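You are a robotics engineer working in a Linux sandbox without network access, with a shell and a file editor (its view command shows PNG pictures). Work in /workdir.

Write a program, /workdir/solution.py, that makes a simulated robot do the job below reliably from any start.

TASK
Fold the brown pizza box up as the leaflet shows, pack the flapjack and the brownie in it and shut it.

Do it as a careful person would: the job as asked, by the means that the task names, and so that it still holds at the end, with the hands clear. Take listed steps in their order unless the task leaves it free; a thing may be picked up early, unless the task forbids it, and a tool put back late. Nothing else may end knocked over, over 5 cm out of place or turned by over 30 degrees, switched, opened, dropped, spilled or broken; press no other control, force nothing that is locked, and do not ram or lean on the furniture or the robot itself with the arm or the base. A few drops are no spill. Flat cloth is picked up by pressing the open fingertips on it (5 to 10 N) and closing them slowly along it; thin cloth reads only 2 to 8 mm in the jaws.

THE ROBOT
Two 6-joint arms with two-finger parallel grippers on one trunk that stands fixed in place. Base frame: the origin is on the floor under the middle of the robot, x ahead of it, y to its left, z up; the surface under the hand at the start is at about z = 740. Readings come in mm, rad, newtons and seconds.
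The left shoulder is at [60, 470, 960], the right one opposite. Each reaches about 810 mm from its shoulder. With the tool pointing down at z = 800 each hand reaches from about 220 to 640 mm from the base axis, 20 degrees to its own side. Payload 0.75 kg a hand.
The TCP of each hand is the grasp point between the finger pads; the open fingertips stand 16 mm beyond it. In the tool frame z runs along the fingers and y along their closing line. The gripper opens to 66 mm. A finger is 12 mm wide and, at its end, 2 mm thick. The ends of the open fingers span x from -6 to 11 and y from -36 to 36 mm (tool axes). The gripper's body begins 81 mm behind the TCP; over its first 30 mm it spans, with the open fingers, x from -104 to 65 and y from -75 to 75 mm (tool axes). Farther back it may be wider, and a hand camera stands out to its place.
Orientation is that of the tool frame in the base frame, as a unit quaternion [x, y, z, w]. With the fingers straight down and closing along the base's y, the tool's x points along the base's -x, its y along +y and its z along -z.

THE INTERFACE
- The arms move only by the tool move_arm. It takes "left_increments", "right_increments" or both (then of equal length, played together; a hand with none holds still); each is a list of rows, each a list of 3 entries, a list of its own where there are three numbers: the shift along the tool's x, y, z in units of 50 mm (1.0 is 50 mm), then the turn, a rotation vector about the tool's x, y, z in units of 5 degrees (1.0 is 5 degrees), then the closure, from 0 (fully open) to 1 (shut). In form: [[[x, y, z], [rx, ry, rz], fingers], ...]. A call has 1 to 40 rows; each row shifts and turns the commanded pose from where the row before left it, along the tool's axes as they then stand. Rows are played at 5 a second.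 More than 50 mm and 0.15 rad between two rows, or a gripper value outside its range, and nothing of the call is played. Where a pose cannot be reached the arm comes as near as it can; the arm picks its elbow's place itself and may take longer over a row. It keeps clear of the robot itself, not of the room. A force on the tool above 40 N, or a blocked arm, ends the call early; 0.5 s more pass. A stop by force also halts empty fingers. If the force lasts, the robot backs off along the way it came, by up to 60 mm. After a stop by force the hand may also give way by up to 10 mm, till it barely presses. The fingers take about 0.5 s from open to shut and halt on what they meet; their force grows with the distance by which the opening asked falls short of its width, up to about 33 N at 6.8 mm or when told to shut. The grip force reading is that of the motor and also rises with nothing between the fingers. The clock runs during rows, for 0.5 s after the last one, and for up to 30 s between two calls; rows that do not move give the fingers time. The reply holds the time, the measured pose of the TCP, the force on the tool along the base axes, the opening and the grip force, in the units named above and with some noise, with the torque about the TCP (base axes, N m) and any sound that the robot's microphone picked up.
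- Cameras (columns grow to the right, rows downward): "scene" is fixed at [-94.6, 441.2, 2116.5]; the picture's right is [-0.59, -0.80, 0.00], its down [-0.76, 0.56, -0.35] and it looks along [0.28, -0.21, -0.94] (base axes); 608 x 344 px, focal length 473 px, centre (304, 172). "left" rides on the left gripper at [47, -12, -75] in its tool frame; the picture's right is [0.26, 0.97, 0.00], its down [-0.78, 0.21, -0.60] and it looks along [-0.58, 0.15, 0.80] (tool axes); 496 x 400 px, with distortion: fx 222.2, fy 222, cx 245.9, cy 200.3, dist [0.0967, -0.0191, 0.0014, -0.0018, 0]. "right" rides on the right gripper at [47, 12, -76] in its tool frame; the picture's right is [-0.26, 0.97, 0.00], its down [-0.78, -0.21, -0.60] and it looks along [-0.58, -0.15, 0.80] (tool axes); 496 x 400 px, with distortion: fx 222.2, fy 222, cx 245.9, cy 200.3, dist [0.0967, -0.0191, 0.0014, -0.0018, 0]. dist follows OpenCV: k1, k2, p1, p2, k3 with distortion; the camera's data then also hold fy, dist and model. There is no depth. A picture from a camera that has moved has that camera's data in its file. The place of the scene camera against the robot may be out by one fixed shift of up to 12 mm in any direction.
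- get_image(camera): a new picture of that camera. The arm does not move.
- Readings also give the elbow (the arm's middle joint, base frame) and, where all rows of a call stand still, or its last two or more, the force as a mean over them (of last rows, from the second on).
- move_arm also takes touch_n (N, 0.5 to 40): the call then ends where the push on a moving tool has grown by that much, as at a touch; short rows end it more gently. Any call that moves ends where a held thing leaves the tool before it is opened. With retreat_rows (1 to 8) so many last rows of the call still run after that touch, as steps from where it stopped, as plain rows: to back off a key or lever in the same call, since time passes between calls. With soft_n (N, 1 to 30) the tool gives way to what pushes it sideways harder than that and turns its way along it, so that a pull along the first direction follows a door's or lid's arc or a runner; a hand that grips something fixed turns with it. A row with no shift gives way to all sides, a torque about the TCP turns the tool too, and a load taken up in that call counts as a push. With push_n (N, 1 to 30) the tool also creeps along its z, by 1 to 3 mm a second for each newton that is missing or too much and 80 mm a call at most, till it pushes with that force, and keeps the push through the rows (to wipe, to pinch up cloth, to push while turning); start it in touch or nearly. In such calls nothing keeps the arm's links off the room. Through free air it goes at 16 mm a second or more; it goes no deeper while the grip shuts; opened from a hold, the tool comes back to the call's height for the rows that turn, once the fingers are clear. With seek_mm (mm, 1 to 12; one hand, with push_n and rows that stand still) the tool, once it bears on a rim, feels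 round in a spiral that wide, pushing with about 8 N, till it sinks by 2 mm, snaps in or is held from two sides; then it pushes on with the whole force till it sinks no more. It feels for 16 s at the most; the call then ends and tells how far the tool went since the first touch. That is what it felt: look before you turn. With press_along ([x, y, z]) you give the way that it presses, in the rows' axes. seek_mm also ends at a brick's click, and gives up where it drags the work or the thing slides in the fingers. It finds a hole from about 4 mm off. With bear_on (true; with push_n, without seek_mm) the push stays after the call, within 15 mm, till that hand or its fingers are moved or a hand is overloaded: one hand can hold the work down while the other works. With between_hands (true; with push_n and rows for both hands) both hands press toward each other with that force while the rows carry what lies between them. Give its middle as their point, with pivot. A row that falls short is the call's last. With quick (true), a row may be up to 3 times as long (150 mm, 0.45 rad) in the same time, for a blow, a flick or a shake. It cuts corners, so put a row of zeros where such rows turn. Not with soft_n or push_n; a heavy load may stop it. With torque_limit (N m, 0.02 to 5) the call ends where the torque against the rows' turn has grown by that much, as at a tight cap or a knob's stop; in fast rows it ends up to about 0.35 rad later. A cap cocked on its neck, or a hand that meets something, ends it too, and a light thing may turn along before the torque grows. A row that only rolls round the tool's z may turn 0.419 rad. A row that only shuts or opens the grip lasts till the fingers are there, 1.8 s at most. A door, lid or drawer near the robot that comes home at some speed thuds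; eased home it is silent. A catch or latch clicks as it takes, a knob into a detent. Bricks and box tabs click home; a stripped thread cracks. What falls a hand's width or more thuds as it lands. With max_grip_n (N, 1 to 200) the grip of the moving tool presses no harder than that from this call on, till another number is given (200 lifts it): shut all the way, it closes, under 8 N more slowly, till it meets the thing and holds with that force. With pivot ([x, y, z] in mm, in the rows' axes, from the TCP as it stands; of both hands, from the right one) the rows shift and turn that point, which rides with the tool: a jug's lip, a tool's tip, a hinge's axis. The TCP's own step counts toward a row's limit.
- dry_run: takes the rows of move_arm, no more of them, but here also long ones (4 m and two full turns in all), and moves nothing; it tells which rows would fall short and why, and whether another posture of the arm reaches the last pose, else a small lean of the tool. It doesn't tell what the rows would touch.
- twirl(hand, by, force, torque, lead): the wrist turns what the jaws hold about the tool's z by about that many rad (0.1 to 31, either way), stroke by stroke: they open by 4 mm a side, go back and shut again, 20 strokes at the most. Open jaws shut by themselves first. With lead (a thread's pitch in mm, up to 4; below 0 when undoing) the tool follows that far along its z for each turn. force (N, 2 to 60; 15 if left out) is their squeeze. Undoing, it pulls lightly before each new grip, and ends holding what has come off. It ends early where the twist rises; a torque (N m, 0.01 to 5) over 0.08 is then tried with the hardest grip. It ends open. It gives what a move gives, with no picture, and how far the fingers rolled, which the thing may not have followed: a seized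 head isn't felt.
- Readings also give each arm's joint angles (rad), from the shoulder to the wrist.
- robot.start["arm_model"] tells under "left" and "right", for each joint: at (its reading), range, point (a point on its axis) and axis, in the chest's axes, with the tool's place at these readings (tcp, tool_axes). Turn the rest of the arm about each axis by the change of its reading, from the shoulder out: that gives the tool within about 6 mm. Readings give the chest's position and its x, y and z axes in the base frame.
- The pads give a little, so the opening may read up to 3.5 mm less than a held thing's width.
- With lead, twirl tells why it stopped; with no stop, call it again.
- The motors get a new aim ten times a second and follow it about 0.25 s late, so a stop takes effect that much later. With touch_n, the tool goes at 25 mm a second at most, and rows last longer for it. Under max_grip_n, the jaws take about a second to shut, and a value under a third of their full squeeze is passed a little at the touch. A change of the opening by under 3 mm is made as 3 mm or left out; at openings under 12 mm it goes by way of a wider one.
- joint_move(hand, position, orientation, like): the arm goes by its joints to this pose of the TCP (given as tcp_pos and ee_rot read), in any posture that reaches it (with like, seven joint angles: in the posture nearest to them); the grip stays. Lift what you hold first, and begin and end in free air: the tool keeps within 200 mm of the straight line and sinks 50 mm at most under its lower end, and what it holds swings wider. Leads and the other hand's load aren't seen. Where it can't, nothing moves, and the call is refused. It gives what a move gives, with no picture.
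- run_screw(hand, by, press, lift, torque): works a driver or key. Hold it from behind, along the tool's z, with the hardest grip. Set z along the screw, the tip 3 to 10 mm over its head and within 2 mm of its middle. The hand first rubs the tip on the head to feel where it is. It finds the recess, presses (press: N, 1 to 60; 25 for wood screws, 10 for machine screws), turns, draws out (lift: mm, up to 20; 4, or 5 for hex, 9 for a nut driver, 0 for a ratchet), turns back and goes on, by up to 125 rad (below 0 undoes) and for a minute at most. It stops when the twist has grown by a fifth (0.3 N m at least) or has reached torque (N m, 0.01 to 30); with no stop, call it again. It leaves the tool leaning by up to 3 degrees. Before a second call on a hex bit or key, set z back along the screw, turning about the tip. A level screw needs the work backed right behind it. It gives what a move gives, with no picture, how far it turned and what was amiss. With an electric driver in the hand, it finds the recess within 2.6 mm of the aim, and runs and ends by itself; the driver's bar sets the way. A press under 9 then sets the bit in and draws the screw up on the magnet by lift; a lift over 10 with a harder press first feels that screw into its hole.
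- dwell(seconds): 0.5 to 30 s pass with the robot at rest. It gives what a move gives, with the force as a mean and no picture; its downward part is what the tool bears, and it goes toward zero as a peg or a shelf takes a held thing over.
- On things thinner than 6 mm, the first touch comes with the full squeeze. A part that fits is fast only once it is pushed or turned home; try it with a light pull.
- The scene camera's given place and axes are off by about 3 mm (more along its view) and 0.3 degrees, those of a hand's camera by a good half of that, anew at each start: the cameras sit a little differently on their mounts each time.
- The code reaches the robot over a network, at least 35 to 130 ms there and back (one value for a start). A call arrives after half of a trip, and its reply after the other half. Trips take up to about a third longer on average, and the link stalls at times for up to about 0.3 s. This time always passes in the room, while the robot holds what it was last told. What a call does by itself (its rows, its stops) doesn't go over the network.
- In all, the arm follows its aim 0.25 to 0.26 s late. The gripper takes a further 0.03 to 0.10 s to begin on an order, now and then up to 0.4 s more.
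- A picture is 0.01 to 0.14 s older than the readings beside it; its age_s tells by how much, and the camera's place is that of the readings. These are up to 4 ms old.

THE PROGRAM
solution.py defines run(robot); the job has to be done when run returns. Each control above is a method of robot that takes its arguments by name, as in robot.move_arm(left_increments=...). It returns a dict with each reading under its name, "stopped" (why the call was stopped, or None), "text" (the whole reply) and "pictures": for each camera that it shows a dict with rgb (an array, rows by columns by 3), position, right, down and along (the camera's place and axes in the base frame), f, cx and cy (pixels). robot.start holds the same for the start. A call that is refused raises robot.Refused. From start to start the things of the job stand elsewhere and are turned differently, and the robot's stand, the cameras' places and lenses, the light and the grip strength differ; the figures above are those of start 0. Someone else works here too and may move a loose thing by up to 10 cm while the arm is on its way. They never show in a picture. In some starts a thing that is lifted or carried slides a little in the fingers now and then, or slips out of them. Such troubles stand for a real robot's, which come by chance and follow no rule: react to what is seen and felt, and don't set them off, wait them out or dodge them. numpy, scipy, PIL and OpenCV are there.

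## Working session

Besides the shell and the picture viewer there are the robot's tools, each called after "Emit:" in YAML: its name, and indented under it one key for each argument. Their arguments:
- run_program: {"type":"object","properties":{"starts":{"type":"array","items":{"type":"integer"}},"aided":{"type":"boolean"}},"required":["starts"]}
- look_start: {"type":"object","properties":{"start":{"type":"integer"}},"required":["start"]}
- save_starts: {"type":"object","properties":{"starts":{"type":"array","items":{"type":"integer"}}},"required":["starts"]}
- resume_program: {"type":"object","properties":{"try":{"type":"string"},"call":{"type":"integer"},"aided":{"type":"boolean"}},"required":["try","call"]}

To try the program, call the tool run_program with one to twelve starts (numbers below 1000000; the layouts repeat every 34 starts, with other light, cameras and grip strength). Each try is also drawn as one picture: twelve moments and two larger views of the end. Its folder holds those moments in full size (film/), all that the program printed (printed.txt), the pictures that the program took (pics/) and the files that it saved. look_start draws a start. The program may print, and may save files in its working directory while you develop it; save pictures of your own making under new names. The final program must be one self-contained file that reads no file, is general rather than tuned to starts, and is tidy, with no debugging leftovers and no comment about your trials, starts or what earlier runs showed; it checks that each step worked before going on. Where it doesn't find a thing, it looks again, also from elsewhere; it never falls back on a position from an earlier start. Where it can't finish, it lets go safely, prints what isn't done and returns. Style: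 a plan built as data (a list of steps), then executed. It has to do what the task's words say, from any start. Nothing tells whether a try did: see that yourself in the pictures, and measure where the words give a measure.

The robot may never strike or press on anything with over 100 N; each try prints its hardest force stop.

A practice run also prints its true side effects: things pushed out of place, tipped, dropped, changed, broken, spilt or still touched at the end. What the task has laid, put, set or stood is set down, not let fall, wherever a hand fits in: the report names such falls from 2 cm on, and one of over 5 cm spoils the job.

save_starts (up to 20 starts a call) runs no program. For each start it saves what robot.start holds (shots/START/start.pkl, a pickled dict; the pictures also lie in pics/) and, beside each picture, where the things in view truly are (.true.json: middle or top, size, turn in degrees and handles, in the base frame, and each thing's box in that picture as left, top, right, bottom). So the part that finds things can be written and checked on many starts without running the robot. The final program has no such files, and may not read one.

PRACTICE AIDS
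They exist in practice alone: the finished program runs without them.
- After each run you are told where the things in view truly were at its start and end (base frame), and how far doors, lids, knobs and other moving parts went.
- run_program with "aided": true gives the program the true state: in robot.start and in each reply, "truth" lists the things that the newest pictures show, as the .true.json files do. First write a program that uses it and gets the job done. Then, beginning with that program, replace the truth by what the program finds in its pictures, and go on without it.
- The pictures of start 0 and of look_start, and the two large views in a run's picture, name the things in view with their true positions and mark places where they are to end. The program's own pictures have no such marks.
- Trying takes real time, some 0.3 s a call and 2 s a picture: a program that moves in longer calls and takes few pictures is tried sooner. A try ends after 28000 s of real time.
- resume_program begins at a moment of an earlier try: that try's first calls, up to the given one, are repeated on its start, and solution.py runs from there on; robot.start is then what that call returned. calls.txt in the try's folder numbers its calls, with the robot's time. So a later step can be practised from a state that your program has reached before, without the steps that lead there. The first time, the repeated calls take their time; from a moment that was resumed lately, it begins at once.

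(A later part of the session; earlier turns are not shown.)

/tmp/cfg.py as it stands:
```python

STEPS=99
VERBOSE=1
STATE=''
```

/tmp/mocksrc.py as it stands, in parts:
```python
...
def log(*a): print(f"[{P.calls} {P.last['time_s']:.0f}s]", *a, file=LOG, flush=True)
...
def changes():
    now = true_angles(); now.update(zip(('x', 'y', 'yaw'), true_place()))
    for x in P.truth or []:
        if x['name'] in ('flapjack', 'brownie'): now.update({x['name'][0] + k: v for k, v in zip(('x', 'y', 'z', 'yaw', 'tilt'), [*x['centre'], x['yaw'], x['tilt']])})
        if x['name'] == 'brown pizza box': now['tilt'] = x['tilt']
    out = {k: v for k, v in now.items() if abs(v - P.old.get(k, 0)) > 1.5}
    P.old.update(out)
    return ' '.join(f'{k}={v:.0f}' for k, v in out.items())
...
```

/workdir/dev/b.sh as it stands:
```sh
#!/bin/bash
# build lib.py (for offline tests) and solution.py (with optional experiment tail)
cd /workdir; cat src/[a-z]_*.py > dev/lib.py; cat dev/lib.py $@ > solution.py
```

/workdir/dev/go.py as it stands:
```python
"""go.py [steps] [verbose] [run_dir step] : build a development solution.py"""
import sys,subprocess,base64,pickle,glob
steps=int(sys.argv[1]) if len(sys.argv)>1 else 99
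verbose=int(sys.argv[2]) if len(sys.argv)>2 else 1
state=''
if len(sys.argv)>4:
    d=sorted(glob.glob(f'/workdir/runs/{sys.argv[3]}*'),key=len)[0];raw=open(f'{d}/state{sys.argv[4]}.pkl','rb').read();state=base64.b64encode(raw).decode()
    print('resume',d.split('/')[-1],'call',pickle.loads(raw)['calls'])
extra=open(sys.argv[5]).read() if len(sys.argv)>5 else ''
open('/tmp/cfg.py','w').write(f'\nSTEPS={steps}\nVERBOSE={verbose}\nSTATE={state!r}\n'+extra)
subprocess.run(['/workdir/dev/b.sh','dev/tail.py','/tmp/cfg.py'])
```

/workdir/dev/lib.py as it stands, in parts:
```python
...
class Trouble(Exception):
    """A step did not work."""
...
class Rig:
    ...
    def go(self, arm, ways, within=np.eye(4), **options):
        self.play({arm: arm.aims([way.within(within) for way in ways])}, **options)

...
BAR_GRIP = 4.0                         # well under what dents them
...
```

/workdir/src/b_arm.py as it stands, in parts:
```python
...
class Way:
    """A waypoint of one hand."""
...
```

```bash
cd /workdir && cat > /tmp/x2.py <<'E'

_settle = settle
INJ = [1]
def settle(rig, arm, way):
    if INJ and arm.holds_bar and way.gap == 0:
        INJ.pop(); log('INJECT slip', arm.tip[:3, 3])
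        here = arm.tip
        rig.go(arm, [Way(here, 60, rest=6)])
        rig.go(arm, [Way(here, 0, rest=7)], max_grip_n=BAR_GRIP)
        log('after', changes())
        raise Trouble('injected slip')
    return _settle(rig, arm, way)
E
grep -n "class Way" -A12 src/*.py | head -30; grep -n "holds_bar" -B1 -A4 src/b_arm.py; python3 dev/go.py 99 1 081_start14 13 /tmp/x2.py
```

```text
src/b_arm.py:57:class Way:
src/b_arm.py-58-    """A waypoint of one hand."""
src/b_arm.py-59-    pose: np.ndarray
src/b_arm.py-60-    gap: float = OPEN
src/b_arm.py-61-    load: tuple = (0, 0, 0)            # the force that the fingers are to exert there
src/b_arm.py-62-    pace: float = 20                   # mm a row
src/b_arm.py-63-    rest: int = 0                      # rows to stand still there
src/b_arm.py-64-
src/b_arm.py-65-    def within(self, pose):
src/b_arm.py-66-        return replace(self, pose=pose @ self.pose, load=pose[:3, :3] @ self.load)
src/b_arm.py-67-
src/b_arm.py-68-
src/b_arm.py-69-class Arm:
139-    @property
140:    def holds_bar(self):
141-        return self.gap == 0 and BAR_WIDTHS[0] < self.width < BAR_WIDTHS[1]
142-
143-    def sync(self):
144-        """Take the place that the unloaded arm has got to as the one that it was sent to."""
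resume 081_start14 call 404
```

Emit:
resume_program:
  try: "081_start14"
  call: 404
  aided: true

```text
start 14: the program ran to its end; ended at 1490 s after 109 calls; force stops 0; side effects: bake brownie was dropped, not set down; brownie was let fall 5 cm into its place; picture: runs/098_start14/film.png
truly, at the start (base frame, mm): brown pizza box middle [433.0, 253.0, 741.0], turned 27.0 degrees; flapjack middle [319.0, -83.0, 748.0], turned 93.0 degrees; brown pizza box inside top [432.0, 255.0, 743.0], turned 27.0 degrees; brownie middle [489.0, -136.0, 748.0], turned -51.0 degrees; brown pizza box left side middle [331.0, 201.0, 741.0], turned to 0.0 degrees (shut 90.0, open 0.0); brown pizza box back wall middle [378.0, 360.0, 741.0], turned to -0.0 degrees (shut 90.0, open 0.0); brown pizza box left back ear middle [277.0, 306.0, 741.0], turned to 0.0 degrees (shut 90.0, open 0.0); brown pizza box front wall middle [488.0, 146.0, 741.0], turned to -0.0 degrees (shut 90.0, open 0.0); brown pizza box right side middle [536.0, 306.0, 741.0], turned to -0.0 degrees (shut 90.0, open 0.0); brown pizza box left front ear middle [384.0, 96.0, 741.0], turned to -0.0 degrees (shut 90.0, open 0.0); brown pizza box wall top middle [502.0, 118.0, 741.0], turned to -0.0 degrees (shut 90.0, open 0.0); brown pizza box right back ear middle [482.0, 410.0, 741.0], turned to 0.0 degrees (shut 90.0, open 0.0); brown pizza box right front ear middle [589.0, 201.0, 741.0], turned to -0.0 degrees (shut 90.0, open 0.0); brown pizza box inner wall middle [517.0, 90.0, 741.0], turned to -0.0 degrees (shut 90.0, open 0.0); brown pizza box lid middle [326.0, 463.0, 741.0], turned to 0.0 degrees (shut 90.0, open 0.0); brown pizza box left lid wing middle [231.0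, 418.0, 741.0], turned to 0.0 degrees (shut 90.0, open 0.0)
truly, at the end (base frame, mm): 
truly, parts that move: brown pizza box left side turns from 90 (shut) to 0 (open) degrees: 0 at the start, 0 to 153.8 on the way, 90.3 at the end; brown pizza box back wall turns from 90 (shut) to 0 (open) degrees: -0 at the start, -0.9 to 90.4 on the way, 87.9 at the end; brown pizza box left back ear turns from 90 (shut) to 0 (open) degrees: 0 at the start, -54.8 to 148.1 on the way, 89.5 at the end; brown pizza box front wall turns from 90 (shut) to 0 (open) degrees: -0 at the start, -0.4 to 90.5 on the way, 89.6 at the end; brown pizza box right side turns from 90 (shut) to 0 (open) degrees: -0 at the start, -0 to 160 on the way, 90.7 at the end; brown pizza box left front ear turns from 90 (shut) to 0 (open) degrees: -0 at the start, -54.8 to 150.5 on the way, 89.6 at the end; brown pizza box wall top turns from 90 (shut) to 0 (open) degrees: -0 at the start, -0.3 to 98.1 on the way, 81.2 at the end; brown pizza box right back ear turns from 90 (shut) to 0 (open) degrees: 0 at the start, -74.8 to 150.7 on the way, 89.5 at the end
pack the brownie: the left hand has no bar in it
pack the brownie: injected slip
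```

```bash
cd /workdir && cut -c1-200 runs/098_start14/log.txt
```

```text
[404 1163s] == 13 pack the brownie
[404 1163s]   slide [420. -30. -13.] -> [400.   0. -13.]
[406 1189s]    l confirm err [3. 7. 0.] lb:91/88 WT:62/80 BW:26/29 
[407 1192s]    l take lag[-4.  3. -5.] F[ 1. -1. -1.] w2  x=411 y=-35 fx=419
[410 1197s]    l leave lag[ 3.  2. -0.] F[-1.  0. -1.] w30  x=393 y=-4 fx=402 fy=31
[410 1197s]   slid to [400.   0. -13.] 
[414 1208s]   inspect err [3. 8. 0.] lb:91/88 WT:61/80 | 
[414 1208s]   cast left spare 24 at [396.   4. -13.]
[416 1212s]    l confirm [529. 676. -60.] 
[418 1214s]    l confirm [529. 677. -60.] 
[420 1222s]     bar w53.3 f2.6
[421 1224s]     bar w45.1 f0.0
[421 1224s]   took w45.1 f0.0 bx=530 by=670 bz=750 byaw=-52 btilt=2
[424 1237s]     bar w0.0 f16.4
[424 1237s]   TROUBLE in check_bar: the left hand has no bar in it bz=748 btilt=0
[428 1254s]   inspect err [3. 8. 0.] lb:91/88 WT:61/80 | 
[432 1263s]    find True False [526. 680. -53.] 
[432 1263s]   seek_bar [526. 680. -53.] 
[432 1263s]   cast left spare 24 at [396.   4. -13.]
[434 1271s]    l confirm [526. 681. -52.] 
[436 1272s]    l confirm [526. 681. -52.] 
[438 1277s]     bar w47.9 f2.3
[439 1279s]     bar w46.8 f2.7
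[439 1279s]   took w46.8 f2.7 bx=532 bz=784
[441 1291s] INJECT slip [385. -30. 819.]
[443 1299s] after bx=378 by=-35 bz=751 byaw=76
[443 1299s]   TROUBLE in lay_bar: injected slip 
[447 1316s]   inspect err [3. 8. 0.] lb:91/88 WT:60/80 BW:25/28 | 
[451 1324s]    find True False [382. -28.  77.] 
[451 1324s]   seek_bar [382. -28.  77.] 
[453 1335s]    r confirm [383. -29.  77.] 
[455 1336s]    r confirm [385. -30.  77.] 
[457 1342s]     bar w47.2 f4.4
[458 1343s]     bar w46.4 f3.0
[458 1343s]   took w46.4 f3.0 y=-10 fy=25 bx=380 bz=792
[460 1348s]     bar w46.4 f2.8
[463 1353s]   laid bx=343 by=-193 bz=748 byaw=89
[464 1353s]    r confirm [ 350. -188.   90.] 
[465 1356s]   park at [ 350. -188.   90.] False 
[465 1356s]   cast right spare 25 at [396.   4. -13.]
[467 1363s]    r confirm [ 350. -188.   90.] 
[469 1364s]    r confirm [ 350. -188.   90.] 
[471 1369s]     bar w47.0 f2.9
[472 1371s]     bar w46.8 f2.5
[472 1371s]   took w46.8 f2.5 bx=345 by=-195 bz=790
[474 1376s]     bar w46.8 f2.2
[477 1381s]   laid fy=27 bx=384 by=-34 bz=751 byaw=76
[481 1393s]   inspect err [3. 8. 1.] rb:91/89 lb:91/87 WT:59/80 | 
[484 1401s] == 14 shut the lid
[484 1401s]   cast left spare 12 at [395.  -2. -14.]
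[486 1406s]    r confirm err [3. 8. 1.] rb:91/89 lb:91/87 WT:59/80 
[487 1410s]    r take lag[ 0.  0. -1.] F[-0. -4.  2.] w2  
[489 1425s]    l raise lag[ 4.  1. -0.] F[-2.  2.  0.] w0  lb=90 BW=90 LID=23
[491 1433s]    r free lag[-2. -1. -1.] F[ 3.  2. -0.] w26  
[492 1436s]    l lower lag[ 0. -2.  2.] F[-0. -1.  2.] w0  LID=63
[494 1438s]    r confirm err [4. 7. 1.] WT:59/80 
[495 1441s]    r catch lag[-1.  0. -1.] F[-2. -3.  1.] w53  LID=68 FL=77
[496 1444s]    l block lag[ 3.  2. -0.] F[-3.  2.  1.] w0  FL=79
[497 1446s]    r curl lag[-2. -3. -6.] F[ 2. -2. -0.] w39  LID=74 FL=105
[498 1449s]    r tuck lag[-1. -2. -4.] F[-1. -2.  1.] w66 H[ 4. -2. -1.] [1. 0. 2.] IW=98 BW=87 LID=83 FL=93 x=386 y=-33 yaw=-15 fx=397 fy=6 bx=378 by=-56
[499 1450s]    r press lag[-2. -3. -3.] F[ 0. -2.  8.] w66  LID=94 FL=86
[501 1461s]    r off lag[-1. -0.  0.] F[ 1.  0. -2.] w66  
[502 1463s]    l leave lag[ 2. -1. -1.] F[ 0. -1. -2.] w0  
[509 1483s]   inspect err [ 4. 12.  1.] FW:86/90 WT:59/81 BW:93/88 LID:84/94 FL:64/86 | 
[512 1490s]   inspect err [5. 4. 1.] RS:94/91 WT:59/81 BW:92/88 LID:88/94 | 
[512 1490s] ALL DONE
[513 1490s] end 
```

View /workdir/runs/098_start14/film.png

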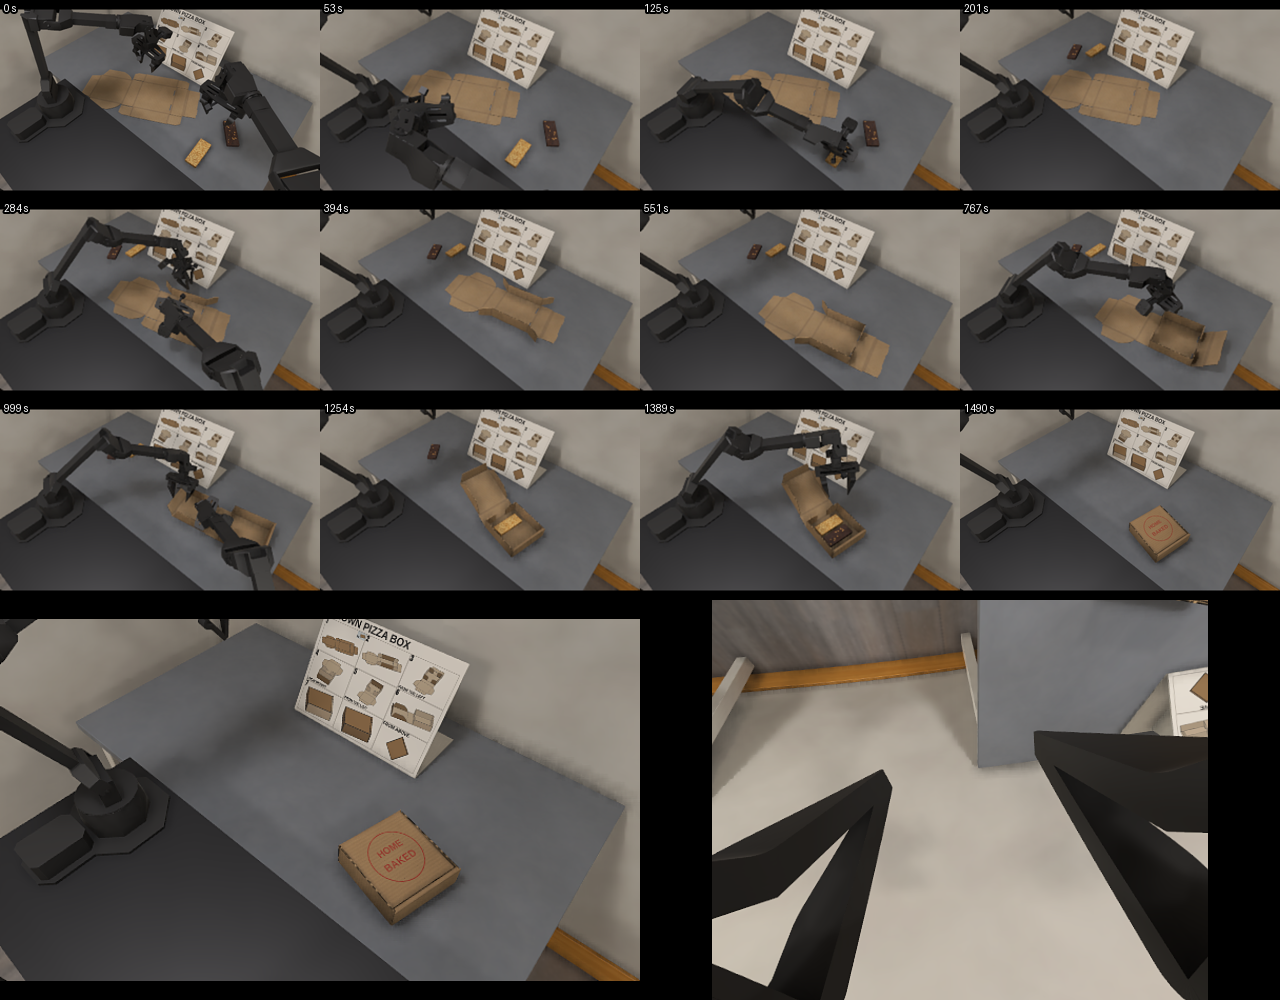

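```bash
cd /workdir; dev/b.sh; cp solution.py dev/solution_099.py; md5sum solution.py; tail -5 solution.py; grep -c "" solution.py; grep -n "open(\|pickle\|truth" solution.py
```

```text
29f10ca7e76b3366b6dec953d0e6dc36  solution.py
        print('The box is folded, packed and shut.')
    except (Trouble, robot.Refused) as trouble:
        print(f'Given up: {trouble}. Not done:', '; '.join(step.title for step in plan))
        with suppress(Trouble, robot.Refused):
            rig.recover()
2552
566:    def in_the_open(self, points):
590:        pixels[~self.in_the_open(points)] = -9
621:    shows = (abs(facing) > .12 * norm(along, axis=1)) & view.in_the_open(world(shape.rim, 0))
```

Emit:
run_program:
  starts: [138,139,140,141,142,143,144,145,146,147,148,149]
  aided: false

```text
start 138: the program ran to its end; ended at 1270 s after 441 calls; force stops 0; side effects: none; picture: runs/099_start138/film.png
truly, at the start (base frame, mm): brown pizza box middle [390.0, 108.0, 741.0], turned -23.0 degrees; flapjack middle [318.0, -188.0, 748.0], turned -95.0 degrees; brown pizza box inside top [391.0, 110.0, 743.0], turned -23.0 degrees; brownie middle [556.0, -246.0, 748.0], turned -80.0 degrees; brown pizza box left side middle [284.0, 153.0, 741.0], turned to 0.0 degrees (shut 90.0, open 0.0); brown pizza box inner wall middle [319.0, -61.0, 741.0], turned to -0.0 degrees (shut 90.0, open 0.0); brown pizza box left front ear middle [239.0, 44.0, 741.0], turned to -0.0 degrees (shut 90.0, open 0.0); brown pizza box wall top middle [331.0, -32.0, 741.0], turned to -0.0 degrees (shut 90.0, open 0.0); brown pizza box front wall middle [344.0, -3.0, 741.0], turned to -0.0 degrees (shut 90.0, open 0.0); brown pizza box left back ear middle [330.0, 261.0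, 741.0], turned to 0.0 degrees (shut 90.0, open 0.0); brown pizza box back wall middle [437.0, 219.0, 741.0], turned to -0.0 degrees (shut 90.0, open 0.0); brown pizza box right front ear middle [451.0, -45.0, 741.0], turned to -0.0 degrees (shut 90.0, open 0.0); brown pizza box right side middle [496.0, 64.0, 741.0], turned to -0.0 degrees (shut 90.0, open 0.0); brown pizza box right back ear middle [542.0, 172.0, 741.0], turned to 0.0 degrees (shut 90.0, open 0.0); brown pizza box left lid wing middle [386.0, 369.0, 741.0], turned to 0.0 degrees (shut 90.0, open 0.0); brown pizza box lid middle [481.0, 325.0, 741.0], turned to 0.0 degrees (shut 90.0, open 0.0)
truly, at the end (base frame, mm): 
truly, parts that move: brown pizza box left side turns from 90 (shut) to 0 (open) degrees: 0 at the start, 0 to 152.4 on the way, 91 at the end; brown pizza box inner wall turns from 90 (shut) to 0 (open) degrees: -0 at the start, -0 to 100.1 on the way, 98.2 at the end; brown pizza box left front ear turns from 90 (shut) to 0 (open) degrees: -0 at the start, -49.8 to 151 on the way, 89.6 at the end; brown pizza box wall top turns from 90 (shut) to 0 (open) degrees: -0 at the start, -0.2 to 98.4 on the way, 81 at the end; brown pizza box front wall turns from 90 (shut) to 0 (open) degrees: -0 at the start, -0.4 to 90.5 on the way, 89.6 at the end; brown pizza box left back ear turns from 90 (shut) to 0 (open) degrees: 0 at the start, -49.8 to 149.9 on the way, 89.5 at the end; brown pizza box back wall turns from 90 (shut) to 0 (open) degrees: -0 at the start, -0.4 to 90.4 on the way, 87.9 at the end; brown pizza box right front ear turns from 90 (shut) to 0 (open) degrees: -0 at the start, -70.7 to 150 on the way, 89.6 at the end
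The box is folded, packed and shut.

start 139: the program ran to its end; ended at 1182 s after 433 calls; force stops 0; side effects: none; picture: runs/099_start139/film.png
truly, at the start (base frame, mm): brown pizza box middle [421.0, 111.0, 741.0], turned 4.0 degrees; flapjack middle [328.0, -304.0, 748.0], turned 114.0 degrees; brown pizza box inside top [421.0, 113.0, 743.0], turned 4.0 degrees; brownie middle [611.0, -190.0, 748.0], turned -136.0 degrees; brown pizza box left side middle [306.0, 103.0, 741.0], turned to 0.0 degrees (shut 90.0, open 0.0); brown pizza box left front ear middle [315.0, -15.0, 741.0], turned to -0.0 degrees (shut 90.0, open 0.0); brown pizza box front wall middle [430.0, -9.0, 741.0], turned to -0.0 degrees (shut 90.0, open 0.0); brown pizza box wall top middle [432.0, -41.0, 741.0], turned to -0.0 degrees (shut 90.0, open 0.0); brown pizza box left back ear middle [297.0, 220.0, 741.0], turned to 0.0 degrees (shut 90.0, open 0.0); brown pizza box inner wall middle [434.0, -72.0, 741.0], turned to -0.0 degrees (shut 90.0, open 0.0); brown pizza box back wall middle [412.0, 231.0, 741.0], turned to -0.0 degrees (shut 90.0, open 0.0); brown pizza box right side middle [536.0, 120.0, 741.0], turned to -0.0 degrees (shut 90.0, open 0.0); brown pizza box right front ear middle [544.0, 2.0, 741.0], turned to -0.0 degrees (shut 90.0, open 0.0); brown pizza box right back ear middle [527.0, 237.0, 741.0], turned to 0.0 degrees (shut 90.0, open 0.0); brown pizza box left lid wing middle [299.0, 342.0, 741.0], turned to 0.0 degrees (shut 90.0, open 0.0); brown pizza box lid middle [403.0, 346.0, 741.0], turned to 0.0 degrees (shut 90.0, open 0.0)
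truly, at the end (base frame, mm): 
truly, parts that move: brown pizza box left side turns from 90 (shut) to 0 (open) degrees: 0 at the start, 0 to 158 on the way, 90 at the end; brown pizza box left front ear turns from 90 (shut) to 0 (open) degrees: -0 at the start, -68.4 to 150.6 on the way, 89.6 at the end; brown pizza box front wall turns from 90 (shut) to 0 (open) degrees: -0 at the start, -0.5 to 90.6 on the way, 89.5 at the end; brown pizza box wall top turns from 90 (shut) to 0 (open) degrees: -0 at the start, -0.2 to 98.1 on the way, 84.8 at the end; brown pizza box left back ear turns from 90 (shut) to 0 (open) degrees: 0 at the start, -68.3 to 150.1 on the way, 89.5 at the end; brown pizza box inner wall turns from 90 (shut) to 0 (open) degrees: -0 at the start, -0 to 100.1 on the way, 94.4 at the end; brown pizza box back wall turns from 90 (shut) to 0 (open) degrees: -0 at the start, -1.1 to 90.4 on the way, 87.9 at the end; brown pizza box right side turns from 90 (shut) to 0 (open) degrees: -0 at the start, -0 to 159.8 on the way, 91.3 at the end
fold up the left wing: the finger rode over the edge
The box is folded, packed and shut.

start 140: the program ran to its end; ended at 1393 s after 498 calls; force stops 0; side effects: none; picture: runs/099_start140/film.png
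truly, at the start (base frame, mm): brown pizza box middle [280.0, 250.0, 741.0], turned 51.0 degrees; flapjack middle [490.0, -105.0, 748.0], turned -140.0 degrees; brown pizza box inside top [279.0, 251.0, 743.0], turned 51.0 degrees; brownie middle [586.0, 55.0, 748.0], turned 27.0 degrees; leaflet middle [476.0, 475.0, 873.0], turned -44.0 degrees; brown pizza box right side middle [353.0, 339.0, 741.0], turned to -0.0 degrees (shut 90.0, open 0.0); brown pizza box right front ear middle [444.0, 264.0, 741.0], turned to -0.0 degrees (shut 90.0, open 0.0); brown pizza box right back ear middle [262.0, 413.0, 741.0], turned to 0.0 degrees (shut 90.0, open 0.0); brown pizza box front wall middle [373.0, 173.0, 741.0], turned to -0.0 degrees (shut 90.0, open 0.0); brown pizza box wall top middle [398.0, 153.0, 741.0], turned to -0.0 degrees (shut 90.0, open 0.0); brown pizza box back wall middle [187.0, 326.0, 741.0], turned to -0.0 degrees (shut 90.0, open 0.0); brown pizza box inner wall middle [422.0, 133.0, 741.0], turned to -0.0 degrees (shut 90.0, open 0.0); brown pizza box right lid wing middle [161.0, 482.0, 741.0], turned to 0.0 degrees (shut 90.0, open 0.0); brown pizza box left side middle [207.0, 161.0, 741.0], turned to 0.0 degrees (shut 90.0, open 0.0); brown pizza box lid middle [98.0, 399.0, 741.0], turned to 0.0 degrees (shut 90.0, open 0.0); brown pizza box left front ear middle [298.0, 86.0, 741.0], turned to -0.0 degrees (shut 90.0, open 0.0)
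truly, at the end (base frame, mm): leaflet middle [476.0, 475.0, 873.0], turned -44.0 degrees
truly, parts that move: brown pizza box right side turns from 90 (shut) to 0 (open) degrees: -0 at the start, -0 to 157.2 on the way, 91 at the end; brown pizza box right front ear turns from 90 (shut) to 0 (open) degrees: -0 at the start, -66.1 to 150.4 on the way, 89.6 at the end; brown pizza box right back ear turns from 90 (shut) to 0 (open) degrees: 0 at the start, -66.1 to 151.2 on the way, 89.5 at the end; brown pizza box front wall turns from 90 (shut) to 0 (open) degrees: -0 at the start, -1.9 to 90.5 on the way, 89.6 at the end; brown pizza box wall top turns from 90 (shut) to 0 (open) degrees: -0 at the start, -0.2 to 98.5 on the way, 80.1 at the end; brown pizza box back wall turns from 90 (shut) to 0 (open) degrees: -0 at the start, -1.1 to 90.4 on the way, 87.8 at the end; brown pizza box inner wall turns from 90 (shut) to 0 (open) degrees: -0 at the start, -0 to 100.4 on the way, 99.1 at the end; brown pizza box right lid wing turns from 90 (shut) to 0 (open) degrees: 0 at the start, 0 to 156.3 on the way, 91.1 at the end
The box is folded, packed and shut.

start 141: the program ran to its end; ended at 1261 s after 463 calls; force stops 0; side effects: none; picture: runs/099_start141/film.png
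truly, at the start (base frame, mm): brown pizza box middle [428.0, 212.0, 741.0], turned 2.0 degrees; flapjack middle [287.0, -102.0, 748.0], turned 3.0 degrees; brown pizza box inside top [428.0, 214.0, 743.0], turned 2.0 degrees; brownie middle [479.0, -168.0, 748.0], turned 93.0 degrees; brown pizza box left side middle [313.0, 208.0, 741.0], turned to 0.0 degrees (shut 90.0, open 0.0); brown pizza box inner wall middle [434.0, 28.0, 741.0], turned to -0.0 degrees (shut 90.0, open 0.0); brown pizza box left front ear middle [317.0, 91.0, 741.0], turned to -0.0 degrees (shut 90.0, open 0.0); brown pizza box front wall middle [432.0, 92.0, 741.0], turned to -0.0 degrees (shut 90.0, open 0.0); brown pizza box wall top middle [433.0, 60.0, 741.0], turned to -0.0 degrees (shut 90.0, open 0.0); brown pizza box left back ear middle [310.0, 326.0, 741.0], turned to 0.0 degrees (shut 90.0, open 0.0); brown pizza box back wall middle [424.0, 332.0, 741.0], turned to -0.0 degrees (shut 90.0, open 0.0); brown pizza box right side middle [544.0, 216.0, 741.0], turned to -0.0 degrees (shut 90.0, open 0.0); brown pizza box right front ear middle [547.0, 98.0, 741.0], turned to -0.0 degrees (shut 90.0, open 0.0); brown pizza box right back ear middle [539.0, 333.0, 741.0], turned to 0.0 degrees (shut 90.0, open 0.0); brown pizza box lid middle [421.0, 447.0, 741.0], turned to 0.0 degrees (shut 90.0, open 0.0); brown pizza box left lid wing middle [316.0, 447.0, 741.0], turned to 0.0 degrees (shut 90.0, open 0.0)
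truly, at the end (base frame, mm): 
truly, parts that move: brown pizza box left side turns from 90 (shut) to 0 (open) degrees: 0 at the start, 0 to 152.6 on the way, 90.4 at the end; brown pizza box inner wall turns from 90 (shut) to 0 (open) degrees: -0 at the start, -0 to 100.2 on the way, 97.2 at the end; brown pizza box left front ear turns from 90 (shut) to 0 (open) degrees: -0 at the start, -50.7 to 150.9 on the way, 89.6 at the end; brown pizza box front wall turns from 90 (shut) to 0 (open) degrees: -0 at the start, -0 to 90.5 on the way, 89.6 at the end; brown pizza box wall top turns from 90 (shut) to 0 (open) degrees: -0 at the start, -0.2 to 98 on the way, 82 at the end; brown pizza box left back ear turns from 90 (shut) to 0 (open) degrees: 0 at the start, -50.7 to 148.2 on the way, 89.5 at the end; brown pizza box back wall turns from 90 (shut) to 0 (open) degrees: -0 at the start, -0.9 to 90.4 on the way, 87.9 at the end; brown pizza box right side turns from 90 (shut) to 0 (open) degrees: -0 at the start, -0 to 159.5 on the way, 91.3 at the end
fold up the right wall: a thing is not where it was
The box is folded, packed and shut.

start 142: the program ran to its end; ended at 1171 s after 417 calls; force stops 0; side effects: none; picture: runs/099_start142/film.png
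truly, at the start (base frame, mm): brown pizza box middle [395.0, 107.0, 741.0], turned 17.0 degrees; flapjack middle [262.0, -291.0, 748.0], turned -142.0 degrees; brown pizza box inside top [394.0, 109.0, 743.0], turned 17.0 degrees; brownie middle [516.0, -238.0, 748.0], turned -152.0 degrees; brown pizza box left side middle [285.0, 74.0, 741.0], turned to 0.0 degrees (shut 90.0, open 0.0); brown pizza box left front ear middle [319.0, -38.0, 741.0], turned to -0.0 degrees (shut 90.0, open 0.0); brown pizza box front wall middle [430.0, -8.0, 741.0], turned to -0.0 degrees (shut 90.0, open 0.0); brown pizza box left back ear middle [251.0, 187.0, 741.0], turned to 0.0 degrees (shut 90.0, open 0.0); brown pizza box back wall middle [360.0, 222.0, 741.0], turned to -0.0 degrees (shut 90.0, open 0.0); brown pizza box wall top middle [439.0, -38.0, 741.0], turned to -0.0 degrees (shut 90.0, open 0.0); brown pizza box right side middle [505.0, 140.0, 741.0], turned to -0.0 degrees (shut 90.0, open 0.0); brown pizza box inner wall middle [448.0, -68.0, 741.0], turned to -0.0 degrees (shut 90.0, open 0.0); brown pizza box right front ear middle [539.0, 28.0, 741.0], turned to -0.0 degrees (shut 90.0, open 0.0); brown pizza box right back ear middle [471.0, 253.0, 741.0], turned to 0.0 degrees (shut 90.0, open 0.0); brown pizza box lid middle [327.0, 333.0, 741.0], turned to 0.0 degrees (shut 90.0, open 0.0); brown pizza box left lid wing middle [226.0, 306.0, 741.0], turned to 0.0 degrees (shut 90.0, open 0.0)
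truly, at the end (base frame, mm): 
truly, parts that move: brown pizza box left side turns from 90 (shut) to 0 (open) degrees: 0 at the start, 0 to 153.9 on the way, 91.3 at the end; brown pizza box left front ear turns from 90 (shut) to 0 (open) degrees: -0 at the start, -55.1 to 151.5 on the way, 89.6 at the end; brown pizza box front wall turns from 90 (shut) to 0 (open) degrees: -0 at the start, -1.4 to 90.5 on the way, 89.6 at the end; brown pizza box left back ear turns from 90 (shut) to 0 (open) degrees: 0 at the start, -55.1 to 149.9 on the way, 89.5 at the end; brown pizza box back wall turns from 90 (shut) to 0 (open) degrees: -0 at the start, -0.8 to 90.4 on the way, 87.9 at the end; brown pizza box wall top turns from 90 (shut) to 0 (open) degrees: -0 at the start, -0.2 to 98.5 on the way, 81.2 at the end; brown pizza box right side turns from 90 (shut) to 0 (open) degrees: -0 at the start, -0 to 159.4 on the way, 91.2 at the end; brown pizza box inner wall turns from 90 (shut) to 0 (open) degrees: -0 at the start, -0 to 100.3 on the way, 98 at the end
The box is folded, packed and shut.

start 143: the program ran to its end; ended at 1331 s after 494 calls; force stops 0; side effects: none; picture: runs/099_start143/film.png
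truly, at the start (base frame, mm): brown pizza box middle [288.0, 333.0, 741.0], turned 76.0 degrees; flapjack middle [506.0, -31.0, 748.0], turned -117.0 degrees; brown pizza box inside top [286.0, 333.0, 743.0], turned 76.0 degrees; brownie middle [658.0, 119.0, 748.0], turned -101.0 degrees; brown pizza box right side middle [315.0, 445.0, 741.0], turned to -0.0 degrees (shut 90.0, open 0.0); brown pizza box front wall middle [404.0, 304.0, 741.0], turned to -0.0 degrees (shut 90.0, open 0.0); brown pizza box right front ear middle [430.0, 416.0, 741.0], turned to -0.0 degrees (shut 90.0, open 0.0); brown pizza box wall top middle [435.0, 296.0, 741.0], turned to -0.0 degrees (shut 90.0, open 0.0); brown pizza box back wall middle [171.0, 362.0, 741.0], turned to -0.0 degrees (shut 90.0, open 0.0); brown pizza box left side middle [260.0, 221.0, 741.0], turned to 0.0 degrees (shut 90.0, open 0.0); brown pizza box right back ear middle [201.0, 473.0, 741.0], turned to 0.0 degrees (shut 90.0, open 0.0); brown pizza box inner wall middle [466.0, 289.0, 741.0], turned to -0.0 degrees (shut 90.0, open 0.0); brown pizza box left front ear middle [374.0, 193.0, 741.0], turned to -0.0 degrees (shut 90.0, open 0.0); leaflet middle [513.0, 585.0, 873.0], turned -45.0 degrees; brown pizza box left back ear middle [146.0, 250.0, 741.0], turned to 0.0 degrees (shut 90.0, open 0.0)
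truly, at the end (base frame, mm): leaflet middle [513.0, 585.0, 873.0], turned -45.0 degrees
truly, parts that move: brown pizza box right side turns from 90 (shut) to 0 (open) degrees: -0 at the start, -0 to 158.9 on the way, 89.7 at the end; brown pizza box front wall turns from 90 (shut) to 0 (open) degrees: -0 at the start, -0.9 to 90.5 on the way, 89.6 at the end; brown pizza box right front ear turns from 90 (shut) to 0 (open) degrees: -0 at the start, -71.4 to 149.5 on the way, 89.6 at the end; brown pizza box wall top turns from 90 (shut) to 0 (open) degrees: -0 at the start, -0.3 to 98.1 on the way, 80.4 at the end; brown pizza box back wall turns from 90 (shut) to 0 (open) degrees: -0 at the start, -1 to 90.4 on the way, 87.9 at the end; brown pizza box left side turns from 90 (shut) to 0 (open) degrees: 0 at the start, 0 to 152.7 on the way, 91 at the end; brown pizza box right back ear turns from 90 (shut) to 0 (open) degrees: 0 at the start, -71.4 to 150.9 on the way, 89.5 at the end; brown pizza box inner wall turns from 90 (shut) to 0 (open) degrees: -0 at the start, -0 to 100.4 on the way, 98.8 at the end
The box is folded, packed and shut.

start 144: the program ran to its end; ended at 1364 s after 486 calls; force stops 0; side effects: none; picture: runs/099_start144/film.png
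truly, at the start (base frame, mm): brown pizza box middle [283.0, 240.0, 741.0], turned 59.0 degrees; flapjack middle [451.0, -115.0, 748.0], turned 170.0 degrees; brown pizza box inside top [281.0, 241.0, 743.0], turned 59.0 degrees; brownie middle [641.0, 103.0, 748.0], turned 41.0 degrees; brown pizza box left front ear middle [324.0, 80.0, 741.0], turned to -0.0 degrees (shut 90.0, open 0.0); leaflet middle [506.0, 478.0, 873.0], turned -44.0 degrees; brown pizza box right side middle [343.0, 338.0, 741.0], turned to -0.0 degrees (shut 90.0, open 0.0); brown pizza box right front ear middle [443.0, 277.0, 741.0], turned to -0.0 degrees (shut 90.0, open 0.0); brown pizza box inner wall middle [440.0, 144.0, 741.0], turned to -0.0 degrees (shut 90.0, open 0.0); brown pizza box wall top middle [413.0, 161.0, 741.0], turned to -0.0 degrees (shut 90.0, open 0.0); brown pizza box front wall middle [386.0, 177.0, 741.0], turned to -0.0 degrees (shut 90.0, open 0.0); brown pizza box left side middle [223.0, 141.0, 741.0], turned to 0.0 degrees (shut 90.0, open 0.0); brown pizza box right back ear middle [242.0, 399.0, 741.0], turned to 0.0 degrees (shut 90.0, open 0.0); brown pizza box back wall middle [180.0, 302.0, 741.0], turned to -0.0 degrees (shut 90.0, open 0.0)
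truly, at the end (base frame, mm): leaflet middle [506.0, 478.0, 873.0], turned -44.0 degrees
truly, parts that move: brown pizza box left front ear turns from 90 (shut) to 0 (open) degrees: -0 at the start, -55.2 to 150.6 on the way, 89.6 at the end; brown pizza box right side turns from 90 (shut) to 0 (open) degrees: -0 at the start, -0 to 154.5 on the way, 89.7 at the end; brown pizza box right front ear turns from 90 (shut) to 0 (open) degrees: -0 at the start, -57.4 to 150.2 on the way, 89.6 at the end; brown pizza box inner wall turns from 90 (shut) to 0 (open) degrees: -0 at the start, -0 to 100.7 on the way, 99.4 at the end; brown pizza box wall top turns from 90 (shut) to 0 (open) degrees: -0 at the start, -0.2 to 98 on the way, 79.8 at the end; brown pizza box front wall turns from 90 (shut) to 0 (open) degrees: -0 at the start, -1.7 to 90.5 on the way, 89.6 at the end; brown pizza box left side turns from 90 (shut) to 0 (open) degrees: 0 at the start, 0 to 153.9 on the way, 90.4 at the end; brown pizza box right back ear turns from 90 (shut) to 0 (open) degrees: 0 at the start, -57.3 to 150.3 on the way, 89.5 at the end
pack the brownie: a thing is not where it was
The box is folded, packed and shut.

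start 145: the program ran to its end; ended at 1369 s after 500 calls; force stops 0; side effects: none; picture: runs/099_start145/film.png
truly, at the start (base frame, mm): brown pizza box middle [258.0, 273.0, 741.0], turned 63.0 degrees; flapjack middle [265.0, -37.0, 748.0], turned -150.0 degrees; brown pizza box inside top [256.0, 273.0, 743.0], turned 63.0 degrees; brownie middle [439.0, -45.0, 748.0], turned -52.0 degrees; leaflet middle [406.0, 530.0, 873.0], turned -42.0 degrees; brown pizza box left front ear middle [311.0, 117.0, 741.0], turned to -0.0 degrees (shut 90.0, open 0.0); brown pizza box right side middle [309.0, 376.0, 741.0], turned to -0.0 degrees (shut 90.0, open 0.0); brown pizza box right back ear middle [204.0, 428.0, 741.0], turned to 0.0 degrees (shut 90.0, open 0.0); brown pizza box left side middle [206.0, 170.0, 741.0], turned to 0.0 degrees (shut 90.0, open 0.0); brown pizza box right front ear middle [414.0, 322.0, 741.0], turned to -0.0 degrees (shut 90.0, open 0.0); brown pizza box wall top middle [394.0, 204.0, 741.0], turned to -0.0 degrees (shut 90.0, open 0.0); brown pizza box inner wall middle [422.0, 190.0, 741.0], turned to -0.0 degrees (shut 90.0, open 0.0); brown pizza box front wall middle [365.0, 219.0, 741.0], turned to -0.0 degrees (shut 90.0, open 0.0); brown pizza box back wall middle [150.0, 327.0, 741.0], turned to -0.0 degrees (shut 90.0, open 0.0)
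truly, at the end (base frame, mm): leaflet middle [406.0, 530.0, 873.0], turned -42.0 degrees
truly, parts that move: brown pizza box left front ear turns from 90 (shut) to 0 (open) degrees: -0 at the start, -54.6 to 150.3 on the way, 89.6 at the end; brown pizza box right side turns from 90 (shut) to 0 (open) degrees: -0 at the start, -0 to 155.2 on the way, 89.8 at the end; brown pizza box right back ear turns from 90 (shut) to 0 (open) degrees: 0 at the start, -59.7 to 150.3 on the way, 89.5 at the end; brown pizza box left side turns from 90 (shut) to 0 (open) degrees: 0 at the start, 0 to 153.7 on the way, 90.1 at the end; brown pizza box right front ear turns from 90 (shut) to 0 (open) degrees: -0 at the start, -59.7 to 149.5 on the way, 89.6 at the end; brown pizza box wall top turns from 90 (shut) to 0 (open) degrees: -0 at the start, -0.2 to 98.1 on the way, 80.5 at the end; brown pizza box inner wall turns from 90 (shut) to 0 (open) degrees: -0 at the start, -0 to 100.1 on the way, 98.6 at the end; brown pizza box front wall turns from 90 (shut) to 0 (open) degrees: -0 at the start, -1.7 to 90.5 on the way, 89.6 at the end
The box is folded, packed and shut.

start 146: the program ran to its end; ended at 1414 s after 501 calls; force stops 0; side effects: none; picture: runs/099_start146/film.png
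truly, at the start (base frame, mm): brown pizza box middle [293.0, 221.0, 741.0], turned 60.0 degrees; flapjack middle [467.0, -126.0, 748.0], turned 70.0 degrees; brown pizza box inside top [292.0, 222.0, 743.0], turned 60.0 degrees; brownie middle [560.0, 26.0, 748.0], turned 89.0 degrees; leaflet middle [429.0, 518.0, 873.0], turned -45.0 degrees; brown pizza box right side middle [350.0, 321.0, 741.0], turned to -0.0 degrees (shut 90.0, open 0.0); brown pizza box right front ear middle [452.0, 262.0, 741.0], turned to -0.0 degrees (shut 90.0, open 0.0); brown pizza box right back ear middle [248.0, 379.0, 741.0], turned to 0.0 degrees (shut 90.0, open 0.0); brown pizza box front wall middle [397.0, 161.0, 741.0], turned to -0.0 degrees (shut 90.0, open 0.0); brown pizza box wall top middle [425.0, 145.0, 741.0], turned to -0.0 degrees (shut 90.0, open 0.0); brown pizza box inner wall middle [452.0, 130.0, 741.0], turned to -0.0 degrees (shut 90.0, open 0.0); brown pizza box left front ear middle [338.0, 63.0, 741.0], turned to -0.0 degrees (shut 90.0, open 0.0); brown pizza box back wall middle [189.0, 281.0, 741.0], turned to -0.0 degrees (shut 90.0, open 0.0); brown pizza box left side middle [236.0, 121.0, 741.0], turned to 0.0 degrees (shut 90.0, open 0.0)
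truly, at the end (base frame, mm): leaflet middle [429.0, 518.0, 873.0], turned -45.0 degrees
truly, parts that move: brown pizza box right side turns from 90 (shut) to 0 (open) degrees: -0 at the start, -0 to 154.2 on the way, 90.1 at the end; brown pizza box right front ear turns from 90 (shut) to 0 (open) degrees: -0 at the start, -56.2 to 148.1 on the way, 89.6 at the end; brown pizza box right back ear turns from 90 (shut) to 0 (open) degrees: 0 at the start, -56.1 to 149.6 on the way, 89.5 at the end; brown pizza box front wall turns from 90 (shut) to 0 (open) degrees: -0 at the start, -0.9 to 90.5 on the way, 89.6 at the end; brown pizza box wall top turns from 90 (shut) to 0 (open) degrees: -0 at the start, -0.2 to 98.1 on the way, 80.4 at the end; brown pizza box inner wall turns from 90 (shut) to 0 (open) degrees: -0 at the start, -0 to 100 on the way, 98.8 at the end; brown pizza box left front ear turns from 90 (shut) to 0 (open) degrees: -0 at the start, -53.7 to 150.7 on the way, 89.6 at the end; brown pizza box back wall turns from 90 (shut) to 0 (open) degrees: -0 at the start, -1.2 to 90.4 on the way, 87.8 at the end
fold up the left wing: the finger rode over the edge
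The box is folded, packed and shut.

start 147: the program ran to its end; ended at 1573 s after 542 calls; force stops 0; side effects: none; picture: runs/099_start147/film.png
truly, at the start (base frame, mm): brown pizza box middle [351.0, 260.0, 741.0], turned 69.0 degrees; flapjack middle [589.0, -71.0, 748.0], turned 7.0 degrees; brown pizza box inside top [349.0, 261.0, 743.0], turned 69.0 degrees; brownie middle [598.0, 106.0, 748.0], turned -87.0 degrees; leaflet middle [492.0, 557.0, 873.0], turned -47.0 degrees; brown pizza box right side middle [392.0, 367.0, 741.0], turned to -0.0 degrees (shut 90.0, open 0.0); brown pizza box right back ear middle [283.0, 410.0, 741.0], turned to 0.0 degrees (shut 90.0, open 0.0); brown pizza box back wall middle [239.0, 303.0, 741.0], turned to -0.0 degrees (shut 90.0, open 0.0); brown pizza box right front ear middle [502.0, 325.0, 741.0], turned to -0.0 degrees (shut 90.0, open 0.0); brown pizza box right lid wing middle [166.0, 444.0, 741.0], turned to 0.0 degrees (shut 90.0, open 0.0); brown pizza box front wall middle [463.0, 217.0, 741.0], turned to -0.0 degrees (shut 90.0, open 0.0); brown pizza box wall top middle [493.0, 205.0, 741.0], turned to -0.0 degrees (shut 90.0, open 0.0); brown pizza box lid middle [131.0, 345.0, 741.0], turned to 0.0 degrees (shut 90.0, open 0.0); brown pizza box left side middle [309.0, 153.0, 741.0], turned to 0.0 degrees (shut 90.0, open 0.0); brown pizza box inner wall middle [522.0, 194.0, 741.0], turned to -0.0 degrees (shut 90.0, open 0.0); brown pizza box left back ear middle [200.0, 195.0, 741.0], turned to 0.0 degrees (shut 90.0, open 0.0)
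truly, at the end (base frame, mm): brown pizza box middle [523.0, -68.0, 741.0], turned 19.0 degrees; flapjack middle [506.0, -21.0, 751.0], turned -71.0 degrees; brown pizza box inside top [523.0, -67.0, 743.0], turned 19.0 degrees; brownie middle [522.0, -76.0, 751.0], turned 109.0 degrees; brown pizza box lid flap middle [456.0, 129.0, 952.0], turned to 52.8 degrees (shut 90.0, open 0.0); leaflet middle [492.0, 557.0, 873.0], turned -47.0 degrees
truly, parts that move: brown pizza box right side turns from 90 (shut) to 0 (open) degrees: -0 at the start, -0 to 155.7 on the way, 90.1 at the end; brown pizza box right back ear turns from 90 (shut) to 0 (open) degrees: 0 at the start, -61.2 to 149.6 on the way, 88.4 at the end; brown pizza box back wall turns from 90 (shut) to 0 (open) degrees: -0 at the start, -1.3 to 90.5 on the way, 41.1 at the end; brown pizza box right front ear turns from 90 (shut) to 0 (open) degrees: -0 at the start, -61.2 to 150.2 on the way, 89.6 at the end; brown pizza box right lid wing turns from 90 (shut) to 0 (open) degrees: 0 at the start, 0 to 163.4 on the way, 95.2 at the end; brown pizza box front wall turns from 90 (shut) to 0 (open) degrees: -0 at the start, -1.7 to 90.5 on the way, 89.6 at the end; brown pizza box wall top turns from 90 (shut) to 0 (open) degrees: -0 at the start, -0.2 to 98.2 on the way, 80.2 at the end; brown pizza box lid turns from 90 (shut) to 0 (open) degrees: 0 at the start, -1 to 42.9 on the way, 19.9 at the end
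fold up the right wall: a thing is not where it was
shut the lid: a thing is not where it was
shut the lid: a thing is not where it was
shut the lid: a thing is not where it was
shut the lid: a thing is not where it was
shut the lid: a thing is not where it was
shut the lid: a thing is not where it was
Given up: could not shut the lid. Not done: shut the lid

start 148: the program ran to its end; ended at 1161 s after 447 calls; force stops 0; side effects: none; picture: runs/099_start148/film.png
truly, at the start (base frame, mm): brown pizza box middle [330.0, 9.0, 741.0], turned 0.0 degrees; flapjack middle [257.0, -355.0, 748.0], turned -143.0 degrees; brown pizza box inside top [330.0, 11.0, 743.0], turned 0.0 degrees; brownie middle [443.0, -264.0, 748.0], turned -76.0 degrees; brown pizza box back wall middle [329.0, 129.0, 741.0], turned to -0.0 degrees (shut 90.0, open 0.0); brown pizza box right side middle [445.0, 10.0, 741.0], turned to -0.0 degrees (shut 90.0, open 0.0); brown pizza box right back ear middle [444.0, 127.0, 741.0], turned to 0.0 degrees (shut 90.0, open 0.0); brown pizza box inner wall middle [330.0, -174.0, 741.0], turned to -0.0 degrees (shut 90.0, open 0.0); brown pizza box left side middle [214.0, 9.0, 741.0], turned to 0.0 degrees (shut 90.0, open 0.0); brown pizza box left back ear middle [214.0, 126.0, 741.0], turned to 0.0 degrees (shut 90.0, open 0.0); brown pizza box wall top middle [330.0, -143.0, 741.0], turned to -0.0 degrees (shut 90.0, open 0.0); brown pizza box front wall middle [330.0, -111.0, 741.0], turned to -0.0 degrees (shut 90.0, open 0.0); brown pizza box lid middle [329.0, 244.0, 741.0], turned to 0.0 degrees (shut 90.0, open 0.0); brown pizza box right front ear middle [445.0, -108.0, 741.0], turned to -0.0 degrees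 (shut 90.0, open 0.0); brown pizza box right lid wing middle [433.0, 248.0, 741.0], turned to 0.0 degrees (shut 90.0, open 0.0); brown pizza box left front ear middle [215.0, -109.0, 741.0], turned to -0.0 degrees (shut 90.0, open 0.0)
truly, at the end (base frame, mm): 
truly, parts that move: brown pizza box back wall turns from 90 (shut) to 0 (open) degrees: -0 at the start, -0.9 to 90.4 on the way, 87.9 at the end; brown pizza box right side turns from 90 (shut) to 0 (open) degrees: -0 at the start, -0 to 160 on the way, 90.7 at the end; brown pizza box right back ear turns from 90 (shut) to 0 (open) degrees: 0 at the start, -74.9 to 149.8 on the way, 89.5 at the end; brown pizza box inner wall turns from 90 (shut) to 0 (open) degrees: -0 at the start, -0 to 100 on the way, 96.7 at the end; brown pizza box left side turns from 90 (shut) to 0 (open) degrees: 0 at the start, 0 to 154.1 on the way, 90.5 at the end; brown pizza box left back ear turns from 90 (shut) to 0 (open) degrees: 0 at the start, -56 to 148 on the way, 89.5 at the end; brown pizza box wall top turns from 90 (shut) to 0 (open) degrees: -0 at the start, -0.2 to 98 on the way, 82.6 at the end; brown pizza box front wall turns from 90 (shut) to 0 (open) degrees: -0 at the start, -2.6 to 90.5 on the way, 89.6 at the end
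The box is folded, packed and shut.

start 149: the program ran to its end; ended at 1338 s after 482 calls; force stops 0; side effects: none; picture: runs/099_start149/film.png
truly, at the start (base frame, mm): brown pizza box middle [356.0, 283.0, 741.0], turned 70.0 degrees; flapjack middle [552.0, -57.0, 748.0], turned 36.0 degrees; brown pizza box inside top [355.0, 283.0, 743.0], turned 70.0 degrees; brownie middle [621.0, 117.0, 748.0], turned 0.0 degrees; brown pizza box left front ear middle [428.0, 134.0, 741.0], turned to -0.0 degrees (shut 90.0, open 0.0); brown pizza box left side middle [317.0, 174.0, 741.0], turned to 0.0 degrees (shut 90.0, open 0.0); brown pizza box right side middle [396.0, 391.0, 741.0], turned to -0.0 degrees (shut 90.0, open 0.0); brown pizza box front wall middle [470.0, 242.0, 741.0], turned to -0.0 degrees (shut 90.0, open 0.0); brown pizza box right front ear middle [506.0, 351.0, 741.0], turned to -0.0 degrees (shut 90.0, open 0.0); leaflet middle [512.0, 528.0, 873.0], turned -42.0 degrees; brown pizza box wall top middle [499.0, 231.0, 741.0], turned to -0.0 degrees (shut 90.0, open 0.0); brown pizza box back wall middle [243.0, 324.0, 741.0], turned to -0.0 degrees (shut 90.0, open 0.0); brown pizza box right back ear middle [285.0, 431.0, 741.0], turned to 0.0 degrees (shut 90.0, open 0.0); brown pizza box inner wall middle [529.0, 220.0, 741.0], turned to -0.0 degrees (shut 90.0, open 0.0); brown pizza box left back ear middle [207.0, 215.0, 741.0], turned to 0.0 degrees (shut 90.0, open 0.0); brown pizza box lid middle [135.0, 363.0, 741.0], turned to 0.0 degrees (shut 90.0, open 0.0)
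truly, at the end (base frame, mm): leaflet middle [512.0, 528.0, 873.0], turned -42.0 degrees
truly, parts that move: brown pizza box left front ear turns from 90 (shut) to 0 (open) degrees: -0 at the start, -54.6 to 150.8 on the way, 89.6 at the end; brown pizza box left side turns from 90 (shut) to 0 (open) degrees: 0 at the start, 0 to 153.7 on the way, 90.6 at the end; brown pizza box right side turns from 90 (shut) to 0 (open) degrees: -0 at the start, -0 to 158.5 on the way, 90.1 at the end; brown pizza box front wall turns from 90 (shut) to 0 (open) degrees: -0 at the start, -0.7 to 90.5 on the way, 89.6 at the end; brown pizza box right front ear turns from 90 (shut) to 0 (open) degrees: -0 at the start, -70.3 to 150.4 on the way, 89.6 at the end; brown pizza box wall top turns from 90 (shut) to 0 (open) degrees: -0 at the start, -0.2 to 98.3 on the way, 80.6 at the end; brown pizza box back wall turns from 90 (shut) to 0 (open) degrees: -0 at the start, -1.2 to 90.4 on the way, 87.9 at the end; brown pizza box right back ear turns from 90 (shut) to 0 (open) degrees: 0 at the start, -70.3 to 150.6 on the way, 89.5 at the end
pack the flapjack: a thing is not where it was
The box is folded, packed and shut.
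```

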